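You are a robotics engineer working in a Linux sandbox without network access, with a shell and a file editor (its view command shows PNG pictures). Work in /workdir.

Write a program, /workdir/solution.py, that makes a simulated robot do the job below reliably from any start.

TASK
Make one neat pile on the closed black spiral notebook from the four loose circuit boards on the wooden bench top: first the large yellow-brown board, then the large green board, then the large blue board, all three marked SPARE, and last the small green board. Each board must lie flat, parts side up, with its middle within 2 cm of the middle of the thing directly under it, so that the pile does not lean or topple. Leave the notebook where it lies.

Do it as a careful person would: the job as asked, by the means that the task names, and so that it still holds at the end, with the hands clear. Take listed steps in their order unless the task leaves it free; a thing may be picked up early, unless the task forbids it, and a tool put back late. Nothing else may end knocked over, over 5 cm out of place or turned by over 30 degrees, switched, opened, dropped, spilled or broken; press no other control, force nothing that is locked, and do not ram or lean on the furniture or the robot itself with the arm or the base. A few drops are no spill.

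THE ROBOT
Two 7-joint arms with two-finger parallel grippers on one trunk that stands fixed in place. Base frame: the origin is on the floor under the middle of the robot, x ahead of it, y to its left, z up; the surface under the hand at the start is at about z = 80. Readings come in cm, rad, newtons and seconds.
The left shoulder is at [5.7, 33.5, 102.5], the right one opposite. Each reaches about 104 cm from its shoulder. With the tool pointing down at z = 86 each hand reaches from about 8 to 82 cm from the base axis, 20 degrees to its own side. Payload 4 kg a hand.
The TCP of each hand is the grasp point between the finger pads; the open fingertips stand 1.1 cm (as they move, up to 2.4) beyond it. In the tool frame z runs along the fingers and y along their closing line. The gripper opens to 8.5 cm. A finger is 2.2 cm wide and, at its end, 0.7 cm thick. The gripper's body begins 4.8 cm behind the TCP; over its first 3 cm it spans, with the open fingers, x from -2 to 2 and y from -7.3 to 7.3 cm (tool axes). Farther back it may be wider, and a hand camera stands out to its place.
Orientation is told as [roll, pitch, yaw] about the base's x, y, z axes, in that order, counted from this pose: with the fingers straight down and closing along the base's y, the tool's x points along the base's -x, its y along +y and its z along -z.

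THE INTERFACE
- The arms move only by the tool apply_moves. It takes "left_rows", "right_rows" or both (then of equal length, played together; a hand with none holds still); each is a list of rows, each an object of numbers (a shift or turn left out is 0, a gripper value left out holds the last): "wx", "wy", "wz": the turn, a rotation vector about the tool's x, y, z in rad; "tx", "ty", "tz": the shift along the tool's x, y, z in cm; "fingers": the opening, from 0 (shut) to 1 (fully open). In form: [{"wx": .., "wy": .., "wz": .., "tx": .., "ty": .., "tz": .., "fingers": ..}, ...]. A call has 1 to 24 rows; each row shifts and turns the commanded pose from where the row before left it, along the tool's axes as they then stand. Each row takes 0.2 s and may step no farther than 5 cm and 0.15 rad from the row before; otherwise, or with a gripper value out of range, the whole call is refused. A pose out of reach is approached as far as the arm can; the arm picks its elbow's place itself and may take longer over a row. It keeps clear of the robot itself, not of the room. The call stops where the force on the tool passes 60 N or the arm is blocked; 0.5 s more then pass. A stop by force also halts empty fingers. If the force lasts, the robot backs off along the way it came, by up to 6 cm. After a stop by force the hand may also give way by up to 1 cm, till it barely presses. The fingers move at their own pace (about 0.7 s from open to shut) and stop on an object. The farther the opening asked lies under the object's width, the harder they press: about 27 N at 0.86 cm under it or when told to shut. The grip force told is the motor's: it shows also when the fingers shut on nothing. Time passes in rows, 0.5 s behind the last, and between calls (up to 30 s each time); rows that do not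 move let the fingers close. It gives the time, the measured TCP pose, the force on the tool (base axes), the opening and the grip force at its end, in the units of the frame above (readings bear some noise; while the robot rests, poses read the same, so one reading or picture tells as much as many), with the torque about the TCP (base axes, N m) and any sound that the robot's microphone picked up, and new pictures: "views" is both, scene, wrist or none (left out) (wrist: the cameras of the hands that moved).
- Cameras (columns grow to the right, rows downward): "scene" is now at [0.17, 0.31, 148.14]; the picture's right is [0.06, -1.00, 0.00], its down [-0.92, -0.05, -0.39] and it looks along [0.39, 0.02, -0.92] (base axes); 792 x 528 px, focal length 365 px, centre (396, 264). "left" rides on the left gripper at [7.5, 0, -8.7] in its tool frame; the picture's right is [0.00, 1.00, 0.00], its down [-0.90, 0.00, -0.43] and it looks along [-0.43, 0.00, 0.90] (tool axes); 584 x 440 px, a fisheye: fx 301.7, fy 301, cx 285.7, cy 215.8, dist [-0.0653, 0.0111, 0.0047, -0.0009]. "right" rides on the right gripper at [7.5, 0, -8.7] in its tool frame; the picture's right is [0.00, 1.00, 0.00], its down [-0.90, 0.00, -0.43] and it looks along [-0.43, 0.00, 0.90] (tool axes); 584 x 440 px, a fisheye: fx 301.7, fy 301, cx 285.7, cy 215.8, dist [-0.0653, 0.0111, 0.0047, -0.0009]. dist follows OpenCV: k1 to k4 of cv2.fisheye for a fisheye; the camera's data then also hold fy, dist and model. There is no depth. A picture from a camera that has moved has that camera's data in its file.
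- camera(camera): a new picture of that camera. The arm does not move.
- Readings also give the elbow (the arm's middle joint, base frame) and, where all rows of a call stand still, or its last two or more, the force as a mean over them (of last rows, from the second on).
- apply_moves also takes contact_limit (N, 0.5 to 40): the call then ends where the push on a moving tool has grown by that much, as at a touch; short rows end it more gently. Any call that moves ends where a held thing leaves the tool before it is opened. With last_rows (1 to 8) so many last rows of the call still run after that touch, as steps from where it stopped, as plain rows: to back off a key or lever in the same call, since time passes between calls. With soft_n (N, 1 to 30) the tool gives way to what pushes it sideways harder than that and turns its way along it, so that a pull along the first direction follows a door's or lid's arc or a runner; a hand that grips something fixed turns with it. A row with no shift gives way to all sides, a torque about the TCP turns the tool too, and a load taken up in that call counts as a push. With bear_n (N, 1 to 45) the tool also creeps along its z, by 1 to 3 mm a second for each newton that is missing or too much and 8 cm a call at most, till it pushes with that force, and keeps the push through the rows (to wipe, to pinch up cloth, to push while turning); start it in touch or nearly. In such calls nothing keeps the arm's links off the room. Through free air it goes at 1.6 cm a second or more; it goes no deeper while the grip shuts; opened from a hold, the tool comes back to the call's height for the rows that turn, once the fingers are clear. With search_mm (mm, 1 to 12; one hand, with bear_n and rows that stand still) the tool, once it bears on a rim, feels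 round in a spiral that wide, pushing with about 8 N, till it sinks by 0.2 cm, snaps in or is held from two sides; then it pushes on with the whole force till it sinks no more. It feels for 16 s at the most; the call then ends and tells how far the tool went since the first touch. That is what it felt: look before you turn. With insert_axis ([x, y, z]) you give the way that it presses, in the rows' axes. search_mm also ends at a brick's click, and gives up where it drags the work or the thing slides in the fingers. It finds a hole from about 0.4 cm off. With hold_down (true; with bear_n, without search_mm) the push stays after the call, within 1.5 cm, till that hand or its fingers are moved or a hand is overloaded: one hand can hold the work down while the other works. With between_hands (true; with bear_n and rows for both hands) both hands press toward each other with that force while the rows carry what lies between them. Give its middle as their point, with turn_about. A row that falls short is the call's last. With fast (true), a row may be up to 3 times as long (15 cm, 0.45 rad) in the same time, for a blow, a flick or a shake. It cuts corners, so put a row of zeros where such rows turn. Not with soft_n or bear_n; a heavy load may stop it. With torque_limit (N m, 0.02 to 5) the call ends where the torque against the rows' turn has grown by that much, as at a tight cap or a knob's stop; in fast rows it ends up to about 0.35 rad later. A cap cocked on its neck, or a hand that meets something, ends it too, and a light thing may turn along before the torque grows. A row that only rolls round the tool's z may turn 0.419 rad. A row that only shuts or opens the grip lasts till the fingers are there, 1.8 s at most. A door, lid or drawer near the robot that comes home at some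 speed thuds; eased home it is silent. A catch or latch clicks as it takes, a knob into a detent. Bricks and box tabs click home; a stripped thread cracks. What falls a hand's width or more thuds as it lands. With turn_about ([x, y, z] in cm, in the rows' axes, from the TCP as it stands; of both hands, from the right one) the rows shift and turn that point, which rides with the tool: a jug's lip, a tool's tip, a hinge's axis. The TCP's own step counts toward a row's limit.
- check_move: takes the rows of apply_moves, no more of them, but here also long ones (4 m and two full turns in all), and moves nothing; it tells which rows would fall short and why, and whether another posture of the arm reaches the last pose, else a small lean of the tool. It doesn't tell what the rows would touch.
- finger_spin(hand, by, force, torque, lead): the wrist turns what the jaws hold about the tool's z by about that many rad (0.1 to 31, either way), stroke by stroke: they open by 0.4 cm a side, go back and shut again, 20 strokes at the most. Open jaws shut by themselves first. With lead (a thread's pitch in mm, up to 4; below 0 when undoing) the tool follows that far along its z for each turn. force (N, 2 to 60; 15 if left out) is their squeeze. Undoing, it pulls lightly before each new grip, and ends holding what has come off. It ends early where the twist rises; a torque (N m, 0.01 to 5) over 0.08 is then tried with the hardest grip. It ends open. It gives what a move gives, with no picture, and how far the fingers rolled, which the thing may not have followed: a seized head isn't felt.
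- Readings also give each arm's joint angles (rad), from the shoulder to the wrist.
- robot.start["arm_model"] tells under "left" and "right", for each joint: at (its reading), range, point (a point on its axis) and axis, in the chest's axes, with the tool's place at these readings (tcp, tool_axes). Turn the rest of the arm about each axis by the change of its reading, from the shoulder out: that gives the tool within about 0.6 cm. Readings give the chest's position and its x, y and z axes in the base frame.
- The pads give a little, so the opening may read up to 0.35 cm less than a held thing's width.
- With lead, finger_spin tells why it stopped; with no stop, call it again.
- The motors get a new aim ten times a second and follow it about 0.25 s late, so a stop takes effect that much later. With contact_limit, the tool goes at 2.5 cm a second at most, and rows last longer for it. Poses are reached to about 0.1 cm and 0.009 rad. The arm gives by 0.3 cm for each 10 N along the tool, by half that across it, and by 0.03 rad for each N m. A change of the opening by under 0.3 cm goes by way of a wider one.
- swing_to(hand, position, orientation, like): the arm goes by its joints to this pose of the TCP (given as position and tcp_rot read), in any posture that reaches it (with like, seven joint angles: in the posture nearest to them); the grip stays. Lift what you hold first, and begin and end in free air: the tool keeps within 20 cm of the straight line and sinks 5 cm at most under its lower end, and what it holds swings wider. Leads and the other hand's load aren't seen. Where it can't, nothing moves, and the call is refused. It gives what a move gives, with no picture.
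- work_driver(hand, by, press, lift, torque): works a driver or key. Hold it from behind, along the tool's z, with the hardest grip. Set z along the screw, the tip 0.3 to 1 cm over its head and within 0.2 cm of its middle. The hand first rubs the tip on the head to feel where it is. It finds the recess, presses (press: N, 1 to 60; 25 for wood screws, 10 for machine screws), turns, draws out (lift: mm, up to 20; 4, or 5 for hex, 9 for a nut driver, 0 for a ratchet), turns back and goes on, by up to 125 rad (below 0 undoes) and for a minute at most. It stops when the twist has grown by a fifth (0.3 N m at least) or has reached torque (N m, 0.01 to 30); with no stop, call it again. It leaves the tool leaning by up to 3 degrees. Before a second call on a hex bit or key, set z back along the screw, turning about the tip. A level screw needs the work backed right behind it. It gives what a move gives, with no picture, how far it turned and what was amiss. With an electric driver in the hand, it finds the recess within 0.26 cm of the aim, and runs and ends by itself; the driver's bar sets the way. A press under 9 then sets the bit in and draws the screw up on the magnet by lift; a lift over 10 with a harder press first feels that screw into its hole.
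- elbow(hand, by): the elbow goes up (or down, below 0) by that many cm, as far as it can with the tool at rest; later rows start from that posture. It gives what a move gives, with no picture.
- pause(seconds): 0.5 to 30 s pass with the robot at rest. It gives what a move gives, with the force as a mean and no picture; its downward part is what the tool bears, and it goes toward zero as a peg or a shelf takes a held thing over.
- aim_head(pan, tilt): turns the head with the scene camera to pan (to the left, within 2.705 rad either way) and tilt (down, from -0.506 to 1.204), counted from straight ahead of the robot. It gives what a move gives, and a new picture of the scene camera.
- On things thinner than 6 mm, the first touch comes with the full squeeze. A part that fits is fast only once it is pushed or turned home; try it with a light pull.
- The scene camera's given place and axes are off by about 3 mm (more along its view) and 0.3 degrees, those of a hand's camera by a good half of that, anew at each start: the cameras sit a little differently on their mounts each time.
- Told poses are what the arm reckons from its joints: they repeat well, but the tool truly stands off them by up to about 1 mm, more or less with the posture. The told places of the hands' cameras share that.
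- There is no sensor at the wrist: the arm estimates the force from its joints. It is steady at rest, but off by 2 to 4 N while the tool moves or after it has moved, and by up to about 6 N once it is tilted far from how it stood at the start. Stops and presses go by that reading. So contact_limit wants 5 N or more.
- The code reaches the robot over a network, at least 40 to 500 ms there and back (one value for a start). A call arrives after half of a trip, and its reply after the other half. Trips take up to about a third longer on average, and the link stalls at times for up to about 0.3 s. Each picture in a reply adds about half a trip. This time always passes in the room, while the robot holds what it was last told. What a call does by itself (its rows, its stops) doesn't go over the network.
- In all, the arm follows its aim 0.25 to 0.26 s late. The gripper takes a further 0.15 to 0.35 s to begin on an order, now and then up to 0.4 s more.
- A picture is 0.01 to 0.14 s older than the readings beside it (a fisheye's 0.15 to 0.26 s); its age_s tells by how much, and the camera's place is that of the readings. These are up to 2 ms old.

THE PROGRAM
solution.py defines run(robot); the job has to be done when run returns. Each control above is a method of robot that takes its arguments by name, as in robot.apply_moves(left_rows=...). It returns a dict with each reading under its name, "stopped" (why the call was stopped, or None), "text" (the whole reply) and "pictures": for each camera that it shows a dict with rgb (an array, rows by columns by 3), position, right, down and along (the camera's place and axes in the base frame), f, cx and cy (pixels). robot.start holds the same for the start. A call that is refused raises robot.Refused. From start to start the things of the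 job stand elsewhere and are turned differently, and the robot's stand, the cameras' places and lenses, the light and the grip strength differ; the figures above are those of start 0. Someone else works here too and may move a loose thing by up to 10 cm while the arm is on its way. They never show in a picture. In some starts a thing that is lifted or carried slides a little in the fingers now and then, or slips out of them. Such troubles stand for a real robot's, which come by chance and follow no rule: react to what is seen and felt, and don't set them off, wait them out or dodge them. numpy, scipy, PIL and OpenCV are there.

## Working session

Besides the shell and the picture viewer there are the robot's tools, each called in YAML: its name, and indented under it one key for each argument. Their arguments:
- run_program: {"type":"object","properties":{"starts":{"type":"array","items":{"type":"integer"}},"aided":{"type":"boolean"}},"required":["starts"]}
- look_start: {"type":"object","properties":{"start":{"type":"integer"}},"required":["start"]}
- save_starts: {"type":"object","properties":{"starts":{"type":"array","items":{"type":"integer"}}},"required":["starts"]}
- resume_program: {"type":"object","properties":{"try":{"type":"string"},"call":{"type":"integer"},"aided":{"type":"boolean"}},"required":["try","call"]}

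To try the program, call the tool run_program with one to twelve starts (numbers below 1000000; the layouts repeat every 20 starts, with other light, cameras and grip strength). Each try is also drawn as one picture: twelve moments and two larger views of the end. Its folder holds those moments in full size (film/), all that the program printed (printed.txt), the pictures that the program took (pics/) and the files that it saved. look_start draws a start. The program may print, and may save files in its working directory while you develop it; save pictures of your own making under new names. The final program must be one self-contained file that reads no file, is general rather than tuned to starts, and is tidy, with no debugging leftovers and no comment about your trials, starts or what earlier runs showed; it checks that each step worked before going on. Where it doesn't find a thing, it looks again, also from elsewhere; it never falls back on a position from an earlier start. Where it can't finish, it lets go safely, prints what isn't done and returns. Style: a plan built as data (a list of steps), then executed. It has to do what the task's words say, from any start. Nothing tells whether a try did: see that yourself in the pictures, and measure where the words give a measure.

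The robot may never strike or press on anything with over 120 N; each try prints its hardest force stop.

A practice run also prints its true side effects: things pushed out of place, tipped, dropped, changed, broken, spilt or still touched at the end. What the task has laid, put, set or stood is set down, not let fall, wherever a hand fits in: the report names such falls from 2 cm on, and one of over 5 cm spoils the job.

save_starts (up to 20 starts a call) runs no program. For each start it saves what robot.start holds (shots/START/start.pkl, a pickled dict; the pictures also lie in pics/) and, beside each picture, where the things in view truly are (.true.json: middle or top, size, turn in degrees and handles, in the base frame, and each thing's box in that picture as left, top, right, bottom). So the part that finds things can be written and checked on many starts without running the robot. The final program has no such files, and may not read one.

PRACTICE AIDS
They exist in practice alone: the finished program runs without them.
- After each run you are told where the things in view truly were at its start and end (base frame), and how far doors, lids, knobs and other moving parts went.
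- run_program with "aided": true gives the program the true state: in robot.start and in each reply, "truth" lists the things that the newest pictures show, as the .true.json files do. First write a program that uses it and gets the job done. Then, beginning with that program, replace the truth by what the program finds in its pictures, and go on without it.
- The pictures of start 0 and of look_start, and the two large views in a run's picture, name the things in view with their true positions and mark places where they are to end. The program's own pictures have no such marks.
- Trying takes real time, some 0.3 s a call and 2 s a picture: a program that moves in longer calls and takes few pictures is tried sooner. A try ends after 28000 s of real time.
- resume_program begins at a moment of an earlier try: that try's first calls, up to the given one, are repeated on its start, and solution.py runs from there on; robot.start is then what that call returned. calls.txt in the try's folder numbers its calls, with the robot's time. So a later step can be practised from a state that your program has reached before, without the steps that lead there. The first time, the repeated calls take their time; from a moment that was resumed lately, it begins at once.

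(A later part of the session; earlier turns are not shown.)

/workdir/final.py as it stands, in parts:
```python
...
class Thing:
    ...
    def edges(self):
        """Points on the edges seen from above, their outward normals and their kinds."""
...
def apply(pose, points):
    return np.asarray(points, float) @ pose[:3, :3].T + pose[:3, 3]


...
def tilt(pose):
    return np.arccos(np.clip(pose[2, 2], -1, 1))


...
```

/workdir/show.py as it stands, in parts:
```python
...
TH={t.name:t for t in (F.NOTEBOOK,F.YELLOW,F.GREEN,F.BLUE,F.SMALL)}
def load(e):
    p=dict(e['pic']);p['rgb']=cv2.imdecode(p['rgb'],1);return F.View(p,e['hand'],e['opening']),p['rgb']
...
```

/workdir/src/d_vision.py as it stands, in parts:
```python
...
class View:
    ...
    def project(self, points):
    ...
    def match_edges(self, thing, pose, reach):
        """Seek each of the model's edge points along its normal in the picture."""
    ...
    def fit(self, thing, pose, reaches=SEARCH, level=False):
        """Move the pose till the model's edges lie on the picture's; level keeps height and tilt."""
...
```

View /workdir/pics/b.png

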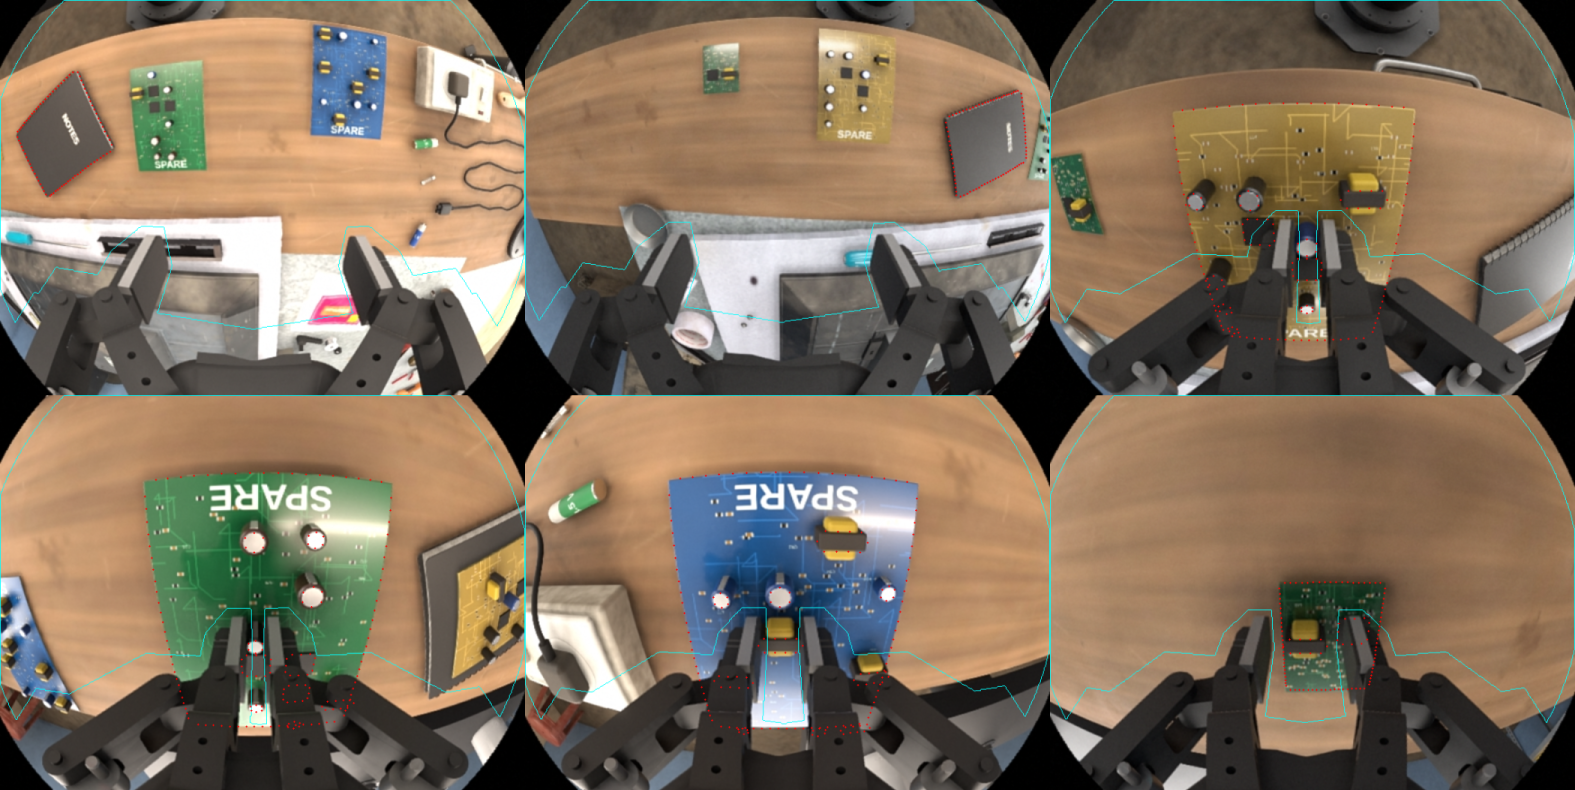

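run_program:
  starts: [1,2,3,4]
  aided: true

```text
start 1: the program ran to its end; ended at 189 s after 141 calls; force stops 0; side effects: none; picture: runs/008_start1/film.png
truly, at the start (base frame, cm): spare circuit board middle [46.0, -24.0, 80.9], turned 90.0 degrees; notebook middle [46.1, -2.7, 80.6], turned -125.0 degrees; spare circuit board middle [44.9, 20.9, 80.9], turned 90.0 degrees; spare circuit board middle [42.3, 38.0, 80.9], turned 90.0 degrees; scrap circuit board middle [38.3, -45.2, 80.8], turned 90.0 degrees; wall mount rail middle [66.8, 19.0, 82.8], turned 92.0 degrees; long screwdriver middle [67.8, -10.4, 83.2], turned 91.0 degrees; aa battery middle [48.5, 63.0, 80.7], turned 100.0 degrees; spares drawer middle [46.7, -12.7, 66.3], slid to 0.0 (shut 0.0, open 28.0); tool drawer middle [46.7, 49.7, 66.3], slid to -0.0 (shut 0.0, open 28.0); clear fuse middle [55.0, 65.5, 80.3], turned 115.0 degrees; mains lead plug middle [38.4, 65.1, 84.2], turned 90.0 degrees; aa battery middle [66.0, 66.5, 80.7], turned 165.0 degrees; plastic bag middle [83.9, 54.9, 80.4]
truly, at the end (base frame, cm): spare circuit board middle [46.1, -3.1, 82.2], turned 55.0 degrees; notebook middle [46.1, -2.7, 80.6], turned -125.0 degrees; spare circuit board middle [45.1, -3.1, 83.9], turned 54.0 degrees; spare circuit board middle [44.5, -3.6, 85.6], turned 54.0 degrees; scrap circuit board middle [43.7, -3.7, 87.2], turned 144.0 degrees; wall mount rail middle [66.8, 19.0, 82.8], turned 92.0 degrees; long screwdriver middle [67.8, -10.4, 83.2], turned 91.0 degrees; aa battery middle [48.5, 63.0, 80.7], turned 100.0 degrees; mains lead plug middle [38.4, 65.1, 84.2], turned 90.0 degrees; screw dish middle [63.5, -59.6, 81.0], turned 90.0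 degrees; clear fuse middle [55.0, 65.5, 80.3], turned 115.0 degrees; tool drawer middle [46.7, 49.7, 66.3], slid to -0.0 (shut 0.0, open 28.0); aa battery middle [66.0, 66.5, 80.7], turned 165.0 degrees
truly, parts that move: spares drawer slides from 0 (shut) to 280 (open) mm: 0 at the start, 0 to 0 on the way, 0 at the end; tool drawer slides from 0 (shut) to 280 (open) mm: -0 at the start, -0 to -0 on the way, -0 at the end; test socket switch turns from -12 (shut) to 12 (open) degrees: -12 at the start, -12 to -12 on the way, -12 at the end
d thing left the tool; the commanded pose is now the measured one
Setback: the right hand was stopped: stopped in row 12 (right hand): the held thing left the tool; the commanded pose is now the measured one
  v35 c106 t140 spot/inspect   blue   seen 1.00 o 0.85 p 0.90 @ 44.6  -3.5 84.96  -36 t1.3 err  0.10  0.09  0.24 yaw  0.1 tilt 1.3/1
  v36 c108 t143 spot/inspect   small  seen 1.00 o 0.00 p 0.00 @ 45.6 -16.6 80.00  180 t0.0 err  1.97 15.09 -0.02 yaw 179.7 tilt 0.0/0
  v36 c108 t143 search/spot    small  seen 1.00 o 0.99 p 0.45 @ 43.7 -31.5 80.19    0 t0.7 err  0.15  0.21  0.17 yaw  0.1 tilt 0.7/0
  v36 c108 t143 search/spot    small  seen 1.00 o 0.99 p 0.45 @ 43.7 -31.5 80.19   -0 t0.6 err  0.14  0.21  0.17 yaw -0.0 tilt 0.6/0
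  v37 c111 t147 spot/pick      small  seen 0.77 o 1.00 p 0.63 @ 43.7 -31.5 80.14    0 t0.5 err  0.12  0.18  0.12 yaw  0.4 tilt 0.5/0
  v38 c116 t153 pick/stack     small  seen 0.73 o 0.95 p 0.76 @ 43.7 -31.5 80.08    1 t0.6 err  0.03  0.12  0.06 yaw  0.6 tilt 0.6/0
  v39 c119 t156 in_hand/pick   small  seen 0.49 o 1.00 p 0.80 @ 43.7 -31.4 82.88    1 t1.3 err  0.02  0.11  0.06 yaw  0.1 tilt 1.3/0
  v39 c119 t156 in_hand/pick   small  seen 0.49 o 1.00 p 0.80 @ 43.7 -31.4 82.88    1 t1.3 err  0.02  0.11  0.06 yaw  0.2 tilt 1.3/0
  v40 c121 t159 in_hand/carry  small  seen 0.48 o 1.00 p 0.80 @ 43.7 -16.9 82.77    1 t1.9 err  0.05  0.21  0.15 yaw  0.2 tilt 1.9/3
  v40 c121 t159 in_hand/carry  small  seen 0.49 o 1.00 p 0.80 @ 43.7 -16.9 82.77    1 t1.9 err  0.05  0.21  0.15 yaw  0.2 tilt 1.9/3
  v41 c123 t163 in_hand/set_down small  seen 0.50 o 1.00 p 0.80 @ 43.9  -3.5 87.93   53 t1.4 err  0.02  0.09  0.11 yaw  0.1 tilt 1.4/2
  v41 c123 t163 in_hand/set_down small  seen 0.50 o 1.00 p 0.80 @ 43.9  -3.5 87.93   53 t1.4 err  0.02  0.09  0.11 yaw  0.1 tilt 1.4/2
  v42 c126 t167 in_hand/set_down small  seen 0.51 o 1.00 p 0.80 @ 43.8  -3.5 86.56   55 t1.9 err  0.07  0.19  0.14 yaw  0.8 tilt 1.9/1
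  v42 c126 t167 in_hand/set_down small  seen 0.51 o 1.00 p 0.80 @ 43.7  -3.5 86.55   55 t1.8 err  0.07  0.18  0.13 yaw  0.8 tilt 1.8/1
  v43 c131 t172 spot/inspect   small  seen 1.00 o 0.58 p 0.18 @ 44.1  -3.8 85.97   53 t26.5 err  0.62 -0.28 -0.53 yaw -0.7 tilt 26.5/1
  v47 c137 t182 spot/inspect   small  seen 1.00 o 0.59 p 0.27 @ 44.2  -3.9 85.70   54 t33.6 err  0.87 -0.47 -0.85 yaw  0.0 tilt 33.6/1
  v48 c139 t184 spot/inspect   small  seen 1.00 o 0.88 p 0.86 @ 43.7  -3.5 86.50   54 t1.2 err -0.02  0.22  0.08 yaw  0.4 tilt 1.2/1
The pile is done.

start 2: the program ran to its end; ended at 228 s after 146 calls; force stops 0; side effects: none; picture: runs/008_start2/film.png
truly, at the start (base frame, cm): spare circuit board middle [42.9, -30.8, 80.9], turned 90.0 degrees; notebook middle [46.8, 1.9, 80.6], turned -23.0 degrees; spare circuit board middle [48.7, 25.2, 80.9], turned 90.0 degrees; spare circuit board middle [49.3, 62.7, 80.9], turned 90.0 degrees; scrap circuit board middle [41.0, -42.2, 80.8], turned 90.0 degrees; wall mount rail middle [66.8, 29.0, 82.8], turned 92.0 degrees; long screwdriver middle [67.8, -0.4, 83.2], turned 91.0 degrees; spares drawer middle [46.7, -2.7, 66.3], slid to 0.0 (shut 0.0, open 28.0)
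truly, at the end (base frame, cm): spare circuit board middle [47.0, 1.8, 82.2], turned 157.0 degrees; notebook middle [46.8, 1.9, 80.6], turned -23.0 degrees; spare circuit board middle [47.2, 0.6, 83.9], turned 157.0 degrees; spare circuit board middle [47.9, 0.1, 85.6], turned 157.0 degrees; scrap circuit board middle [48.1, -1.0, 87.2], turned 65.0 degrees; wall mount rail middle [66.8, 29.0, 82.8], turned 92.0 degrees; screw dish middle [63.5, -49.6, 81.0], turned 90.0 degrees; long screwdriver middle [67.8, -0.4, 83.2], turned 91.0 degrees; repair slip middle [79.0, -48.5, 80.1], its own corners [[81.1, -54.6, 80.0], [85.4, -48.4, 80.0], [76.8, -42.4, 80.0], [72.6, -48.6, 80.0]], 100% lying open
truly, parts that move: spares drawer slides from 0 (shut) to 280 (open) mm: 0 at the start, 0 to 0 on the way, 0 at the end; tool drawer slides from 0 (shut) to 280 (open) mm: -0 at the start, -0 to -0 on the way, -0 at the end; test socket switch turns from -12 (shut) to 12 (open) degrees: -12 at the start, -12 to -12 on the way, -12 at the end
0.85 @ 47.8   0.4 85.46   67 t4.1 err  0.01  0.16 -0.17 yaw -0.4 tilt 4.1/4
  v39 c111 t173 in_hand/set_down blue   seen 0.59 o 0.87 p 0.89 @ 47.9   0.1 84.58   67 t0.5 err -0.03  0.15 -0.14 yaw -0.3 tilt 0.5/1
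  v39 c111 t173 in_hand/set_down blue   seen 0.59 o 0.87 p 0.89 @ 47.9   0.1 84.59   67 t0.4 err -0.03  0.15 -0.14 yaw -0.3 tilt 0.4/1
  v40 c116 t179 spot/inspect   blue   seen 1.00 o 0.89 p 0.85 @ 47.9   0.1 84.56   67 t0.6 err -0.01  0.03 -0.16 yaw -0.2 tilt 0.6/1
  v41 c119 t186 spot/inspect   blue   seen 1.00 o 0.83 p 0.86 @ 47.8   0.1 85.04   67 t0.9 err -0.10 -0.00  0.31 yaw -0.2 tilt 0.9/1
  v42 c121 t190 spot/inspect   small  seen 1.00 o 0.87 p 0.55 @ 41.0 -42.3 80.05   -0 t0.8 err -0.03 -0.06  0.03 yaw -0.1 tilt 0.8/0
  v42 c121 t190 search/spot    small  seen 1.00 o 0.87 p 0.55 @ 41.0 -42.3 80.05   -0 t0.8 err -0.03 -0.06  0.03 yaw -0.2 tilt 0.8/0
  v43 c124 t193 spot/pick      small  seen 0.83 o 0.99 p 0.56 @ 41.0 -42.3 80.13   -0 t2.0 err  0.01 -0.04  0.11 yaw -0.2 tilt 2.0/0
  v44 c129 t201 pick/stack     small  seen 0.79 o 0.91 p 0.73 @ 41.0 -42.3 80.13   -0 t1.4 err  0.03 -0.05  0.11 yaw -0.2 tilt 1.4/0
  v45 c132 t204 in_hand/pick   small  seen 0.64 o 1.00 p 0.80 @ 41.0 -42.3 82.86   -0 t1.5 err  0.05 -0.06  0.14 yaw -0.3 tilt 1.5/0
  v45 c132 t204 in_hand/pick   small  seen 0.65 o 1.00 p 0.80 @ 41.0 -42.3 82.86   -0 t1.5 err  0.04 -0.06  0.14 yaw -0.2 tilt 1.5/0
  v46 c134 t208 in_hand/carry  small  seen 0.64 o 0.98 p 0.79 @ 48.1 -13.9 82.88   -0 t0.6 err  0.03 -0.04  0.06 yaw -0.5 tilt 0.6/1
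  v46 c134 t208 in_hand/carry  small  seen 0.64 o 0.98 p 0.79 @ 48.1 -13.9 82.88   -0 t0.6 err  0.03 -0.04  0.06 yaw -0.5 tilt 0.6/1
  v47 c136 t212 in_hand/set_down small  seen 0.64 o 0.96 p 0.77 @ 47.9  -0.6 88.10  -23 t1.0 err -0.12  0.10  0.28 yaw  0.4 tilt 1.0/2
  v47 c136 t212 in_hand/set_down small  seen 0.64 o 0.96 p 0.77 @ 47.9  -0.6 88.10  -23 t1.0 err -0.12  0.10  0.28 yaw  0.4 tilt 1.0/2
  v48 c139 t217 in_hand/set_down small  seen 0.65 o 1.00 p 0.80 @ 48.0  -0.7 86.64  -24 t0.9 err -0.07  0.10  0.22 yaw  0.4 tilt 0.9/0
  v48 c139 t217 in_hand/set_down small  seen 0.65 o 1.00 p 0.80 @ 48.0  -0.7 86.64  -24 t0.8 err -0.08  0.10  0.22 yaw  0.4 tilt 0.8/0
  v49 c144 t223 spot/inspect   small  seen 1.00 o 0.98 p 0.45 @ 48.0  -0.9 86.54  -25 t0.9 err -0.13  0.07  0.12 yaw  0.2 tilt 0.9/1
  v49 c144 t223 search/spot    small  seen 1.00 o 0.98 p 0.50 @ 48.0  -0.9 86.54  -25 t0.8 err -0.13  0.06  0.12 yaw  0.2 tilt 0.8/1
The pile is done.

start 3: the program ran to its end; ended at 89 s after 65 calls; force stops 0; side effects: none; picture: runs/008_start3/film.png
truly, at the start (base frame, cm): spare circuit board middle [46.6, -22.4, 80.9], turned 90.0 degrees; notebook middle [44.4, 1.8, 80.6], turned -149.0 degrees; spare circuit board middle [39.0, 23.0, 80.9], turned 90.0 degrees; spare circuit board middle [58.8, 55.6, 80.9], turned 90.0 degrees; scrap circuit board middle [43.1, -32.2, 80.8], turned 90.0 degrees; long screwdriver middle [67.8, -5.4, 83.2], turned 91.0 degrees; wall mount rail middle [66.8, 24.0, 82.8], turned 92.0 degrees; spares drawer middle [46.7, -7.7, 66.3], slid to 0.0 (shut 0.0, open 28.0); aa battery middle [48.5, 68.0, 80.7], turned 100.0 degrees; tool drawer middle [46.6, 54.7, 66.3], slid to -0.0 (shut 0.0, open 28.0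); mains lead plug middle [38.4, 70.1, 84.2], turned 90.0 degrees; clear fuse middle [55.0, 70.5, 80.3], turned 115.0 degrees; mount bolt middle [84.5, -37.5, 82.4], turned 70.0 degrees
truly, at the end (base frame, cm): spare circuit board middle [44.1, 1.6, 82.2], turned 31.0 degrees; notebook middle [44.4, 1.8, 80.6], turned -149.0 degrees; spare circuit board middle [39.0, 23.0, 80.9], turned 90.0 degrees; spare circuit board middle [58.8, 55.6, 80.9], turned 90.0 degrees; scrap circuit board middle [43.1, -32.2, 80.8], turned 90.0 degrees; wall mount rail middle [66.8, 24.0, 82.8], turned 92.0 degrees; screw dish middle [63.5, -54.6, 81.0], turned 90.0 degrees; long screwdriver middle [67.8, -5.4, 83.2], turned 91.0 degrees; mount bolt middle [84.5, -37.5, 82.4], turned 70.0 degrees
truly, parts that move: spares drawer slides from 0 (shut) to 280 (open) mm: 0 at the start, 0 to 0 on the way, 0 at the end; tool drawer slides from 0 (shut) to 280 (open) mm: -0 at the start, -0 to -0 on the way, -0 at the end
en 0.50 o 0.98 p 0.84 @ 46.7 -22.7 82.84    0 t0.4 err  0.01 -0.18  0.14 yaw  0.3 tilt 0.4/0
Setback: the large yellow-brown board is not in the jaws
  v8 c25 t34 spot/inspect   noteb  seen 0.93 o 0.89 p 0.71 @ 44.1   1.6 80.00  -59 t0.0 err -0.29 -0.18  0.02 yaw -179.7 tilt 0.0/0
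  v9 c27 t37 spot/inspect   yello  seen 1.00 o 0.93 p 1.00 @ 44.0 -20.1 80.09    0 t0.2 err  0.06 -0.17  0.09 yaw  0.4 tilt 0.2/0
  v10 c29 t40 spot/pick      yello  seen 0.58 o 1.00 p 0.89 @ 44.0 -20.0 80.15    1 t0.2 err  0.07 -0.10  0.15 yaw  0.7 tilt 0.2/0
  v11 c34 t47 pick/stack     yello  seen 0.50 o 0.98 p 0.89 @ 44.0 -20.0 80.14    1 t0.2 err  0.09 -0.09  0.14 yaw  0.6 tilt 0.2/0
  v12 c37 t51 in_hand/pick   yello  seen 0.50 o 0.89 p 0.89 @ 43.9 -20.2 82.88    1 t0.3 err  0.02 -0.15  0.18 yaw -0.2 tilt 0.3/0
  v12 c37 t51 in_hand/pick   yello  seen 0.50 o 0.89 p 0.89 @ 43.9 -20.2 82.88    1 t0.3 err  0.02 -0.15  0.18 yaw -0.2 tilt 0.3/0
  v13 c39 t53 in_hand/carry  yello  seen 0.50 o 0.91 p 0.86 @ 44.2 -19.2 82.86    1 t0.1 err  0.07 -0.21  0.16 yaw -0.2 tilt 0.1/0
  v13 c39 t53 in_hand/carry  yello  seen 0.50 o 0.91 p 0.89 @ 44.2 -19.2 82.86    1 t0.1 err  0.07 -0.21  0.16 yaw -0.2 tilt 0.1/0
  v14 c41 t57 in_hand/set_down yello  seen 0.50 o 1.00 p 0.87 @ 44.3   1.7 82.83  -59 t0.6 err  0.04  0.04  0.13 yaw  0.1 tilt 0.6/0
  v14 c41 t57 in_hand/set_down yello  seen 0.50 o 1.00 p 0.87 @ 44.3   1.7 82.83  -59 t0.6 err  0.04  0.04  0.13 yaw  0.0 tilt 0.6/0
  v15 c44 t62 in_hand/set_down yello  seen 0.50 o 1.00 p 0.84 @ 44.1   1.6 81.52  -59 t0.3 err -0.00  0.05  0.22 yaw  0.1 tilt 0.3/0
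  v15 c44 t62 in_hand/set_down yello  seen 0.50 o 1.00 p 0.84 @ 44.1   1.6 81.52  -59 t0.3 err -0.00  0.05  0.22 yaw  0.1 tilt 0.3/0
  v16 c49 t68 spot/inspect   yello  seen 1.00 o 0.93 p 1.00 @ 44.1   1.6 81.48  -59 t0.2 err  0.00  0.01  0.18 yaw  0.1 tilt 0.2/0
Setback: the left hand fell short of its aim
Setback: the left hand fell short of its aim
Setback: the left hand fell short of its aim
Setback: the left hand fell short of its aim
Setback: the left hand fell short of its aim
Setback: the left hand fell short of its aim
Setback: the left hand fell short of its aim
Setback: the left hand fell short of its aim
Setback: the left hand fell short of its aim
Setback: the left hand fell short of its aim
Setback: the left hand fell short of its aim
Setback: the left hand fell short of its aim
Setback: the left hand fell short of its aim
Setback: the left hand fell short of its aim
Not done

start 4: the program ran to its end; ended at 295 s after 226 calls; force stops 0; side effects: spare board is still touched; picture: runs/008_start4/film.png
truly, at the start (base frame, cm): spare circuit board middle [47.5, -20.8, 80.9], turned 90.0 degrees; notebook middle [46.0, -5.0, 80.6], turned 90.0 degrees; spare circuit board middle [40.7, 10.4, 80.9], turned 90.0 degrees; spare circuit board middle [46.9, 24.5, 80.9], turned 90.0 degrees; scrap circuit board middle [39.1, -48.9, 80.8], turned 90.0 degrees; wall mount rail middle [66.8, 19.0, 82.8], turned 92.0 degrees; long screwdriver middle [67.8, -10.4, 83.2], turned 91.0 degrees; spares drawer middle [46.7, -12.7, 66.3], slid to 0.0 (shut 0.0, open 28.0)
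truly, at the end (base frame, cm): spare circuit board middle [46.0, -4.7, 82.2], turned 90.0 degrees; notebook middle [46.0, -5.0, 80.6], turned 90.0 degrees; spare circuit board middle [45.0, -5.5, 83.9], turned 90.0 degrees; spare circuit board middle [44.7, 7.8, 83.9], turned 90.0 degrees; scrap circuit board middle [39.1, -48.9, 80.8], turned 90.0 degrees; wall mount rail middle [66.8, 19.0, 82.8], turned 92.0 degrees; spares drawer middle [46.7, -12.7, 66.3], slid to 0.0 (shut 0.0, open 28.0); long screwdriver middle [67.8, -10.4, 83.2], turned 91.0 degrees; screw dish middle [63.5, -59.6, 81.0], turned 90.0 degrees
truly, parts that move: spares drawer slides from 0 (shut) to 280 (open) mm: 0 at the start, 0 to 0 on the way, 0 at the end; tool drawer slides from 0 (shut) to 280 (open) mm: -0 at the start, -0 to -0 on the way, -0 at the end
t247 search/spot    blue   seen 0.72 o 0.70 p 0.83 @ 46.7  24.5 79.76   -0 t0.3 err -0.15  0.00 -0.27 yaw -0.3 tilt 0.3/0
  v68 c195 t254 pick/stack     blue   seen 0.61 o 0.74 p 0.87 @ 46.8  24.5 79.77   -0 t0.0 err -0.13  0.02 -0.25 yaw -0.2 tilt 0.0/0
  v69 c198 t258 in_hand/pick   blue   seen 0.64 o 0.75 p 0.87 @ 46.7  24.5 82.84   -0 t0.2 err -0.17 -0.02 -0.19 yaw -0.3 tilt 0.2/0
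  v69 c198 t258 in_hand/pick   blue   seen 0.49 o 0.40 p 0.28 @ 47.1  24.8 86.03   13 t27.3 err  0.03 -0.01  2.91 yaw 13.1 tilt 27.3/0
  STOP 199 stopped in row 8 (left hand): the held thing left the tool; the commanded pose is now the measured one
Setback: the left hand was stopped: stopped in row 8 (left hand): the held thing left the tool; the commanded pose is now the measured one
  v70 c204 t266 spot/inspect   green  seen 1.00 o 0.94 p 0.87 @ 44.8  -5.5 82.79   -0 t2.7 err -0.20  0.03 -0.25 yaw -0.3 tilt 2.7/2
  v71 c206 t268 spot/inspect   blue   seen 1.00 o 0.00 p 0.04 @ 44.5   8.6 80.00   -0 t0.0 err -0.36 -10.93 -0.03 yaw -0.3 tilt 0.0/0
  v71 c206 t268 search/spot    blue   seen 1.00 o 1.00 p 0.80 @ 44.7  19.5 79.78   -0 t0.2 err -0.18 -0.04 -0.24 yaw -0.3 tilt 0.2/0
  v72 c208 t271 spot/pick      blue   seen 0.70 o 0.44 p 0.28 @ 44.8  20.1 79.81   -1 t18.9 err -0.03  0.87 -0.26 yaw -1.0 tilt 18.9/0
Setback: the large blue board is no longer under the hand
  v73 c211 t275 spot/inspect   green  seen 1.00 o 0.84 p 0.89 @ 44.8  -5.5 82.80   -0 t2.6 err -0.19  0.03 -0.24 yaw -0.3 tilt 2.6/2
  v74 c213 t278 spot/inspect   blue   seen 1.00 o 0.84 p 0.82 @ 44.7  19.5 79.77   -0 t0.3 err -0.18 -0.01 -0.25 yaw -0.3 tilt 0.3/0
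  v75 c215 t280 spot/pick      blue   seen 0.72 o 0.65 p 0.86 @ 44.7  19.5 79.81   -0 t0.3 err -0.15 -0.03 -0.21 yaw -0.3 tilt 0.3/0
  v76 c220 t287 pick/stack     blue   seen 0.58 o 0.71 p 0.88 @ 44.8  19.5 79.81   -0 t0.1 err -0.15 -0.01 -0.21 yaw -0.2 tilt 0.1/0
  v77 c223 t290 in_hand/pick   blue   seen 0.59 o 0.71 p 0.88 @ 44.8  19.5 82.79   -0 t0.2 err -0.12  0.00 -0.23 yaw -0.4 tilt 0.2/0
  v77 c223 t290 in_hand/pick   blue   seen 0.52 o 0.39 p 0.20 @ 45.4  19.4 84.40    4 t17.4 err  0.39 -0.37  1.34 yaw  4.2 tilt 17.4/0
  v78 c225 t293 in_hand/carry  blue   seen 0.55 o 0.23 p 0.28 @ 45.2   8.4 83.92    7 t3.1 err  0.47  0.44  0.89 yaw  7.3 tilt 3.1/0
  v78 c225 t293 in_hand/carry  blue   seen 0.49 o 0.53 p 0.38 @ 45.2   6.6 85.67   -0 t36.8 err  0.50 -1.82  2.47 yaw -0.1 tilt 36.8/0
Setback: the large blue board is not seen in the hand
Not done
```

```bash
cd /workdir; for s in 1 2 3 4; do echo == $s; grep -a "Setback\|STOP\|SOUND" runs/008_start$s/printed.txt | cut -c1-130 | uniq -c; done; grep -a -v "search/" runs/008_start4/printed.txt | awk '{ if ($8<0.7 || $10<0.6) print }' | grep -a " v" | cut -c1-135 | head -20; python3 show.py 008_start4 72 76 78 71
```

```text
== 1
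      1   STOP 101 stopped in row 12 (right hand): the held thing left the tool; the commanded pose is now the measured one
      1 Setback: the right hand was stopped: stopped in row 12 (right hand): the held thing left the tool; the commanded pose is now the m
== 2
      1 Setback: the large blue board is no longer under the hand
      1   STOP 80 stopped in row 14 (left hand): the held thing left the tool; the commanded pose is now the measured one
      1 Setback: the left hand was stopped: stopped in row 14 (left hand): the held thing left the tool; the commanded pose is now the mea
      1 Setback: the large blue board is no longer under the hand
== 3
      1 Setback: the large yellow-brown board is not in the jaws
     14 Setback: the left hand fell short of its aim
== 4
      1 Setback: the large green board is no longer under the hand
      1 Setback: the large green board is not in the jaws
      1 Setback: the large blue board is not between the fingers
      4 Setback: the large blue board is no longer under the hand
      1 Setback: the large blue board is not seen in the hand
      3 Setback: the large blue board is no longer under the hand
      1 Setback: the large blue board is not seen in the hand
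      1   STOP 199 stopped in row 8 (left hand): the held thing left the tool; the commanded pose is now the measured one
      1 Setback: the left hand was stopped: stopped in row 8 (left hand): the held thing left the tool; the commanded pose is now the meas
      1 Setback: the large blue board is no longer under the hand
      1 Setback: the large blue board is not seen in the hand
```

View /workdir/pics/b.png

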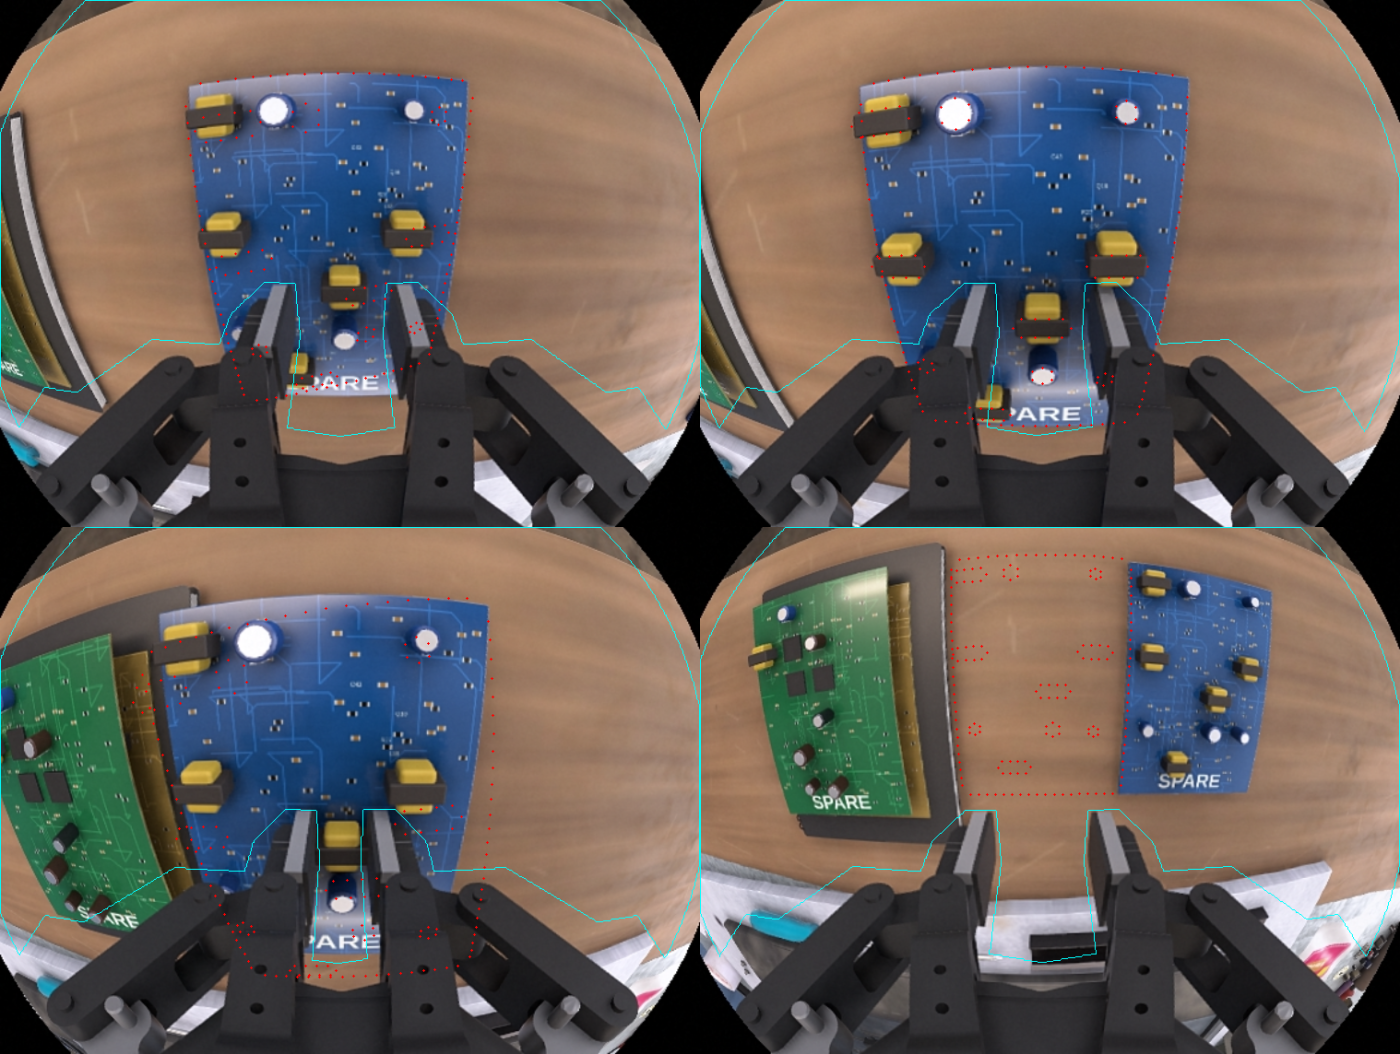

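```bash
cd /workdir; cat > dbg.py <<'E'
from show import *
run,i=sys.argv[1],int(sys.argv[2])
L=pickle.load(open(f'runs/{run}/log.pkl','rb')); e=L[i]; v,rgb=load(e); name,pose,reaches,level,_,ch=e['fits'][0]; th=TH[name]
ims=[]
for k,r in enumerate(reaches):
    t,ac,sh,iv,fo,sc=v.match_edges(th,pose,r)
    if k<2:
        im=cv2.resize(rgb,None,fx=1.3,fy=1.3); px=v.project(F.apply(pose,th.edges[0]))
        for p,q,u,kd in zip(px,t,iv&fo,th.edges[2]):
            if u and (kd==0 or r<.6): cv2.line(im,tuple(np.int32(p*1.3)),tuple(np.int32(q*1.3)),(255,255,0),1); cv2.circle(im,tuple(np.int32(q*1.3)),2,(255,0,0),-1)
        ims.append(im)
    pose=v.fit(th,pose,(r,),level).pose; print(r,sc,pose[:3,3].round(2),np.degrees(F.tilt(pose)).round(1))
ev=cv2.resize(np.uint8(v.colours[th.colour]*255),None,fx=1.3,fy=1.3); 
Image.fromarray(np.hstack([ims[0],np.dstack([ev]*3)])).save('pics/b.png')
E
python3 dbg.py 008_start4 78
```

```text
0.8 19.97791243202886 [45.03  8.13 84.52] 5.3
0.5 21.488956018974637 [45.15  8.19 83.95] 3.5
0.3 20.268265967073557 [45.18  8.31 83.94] 3.9
0.25 20.250476995963478 [45.17  8.39 83.92] 3.1
```

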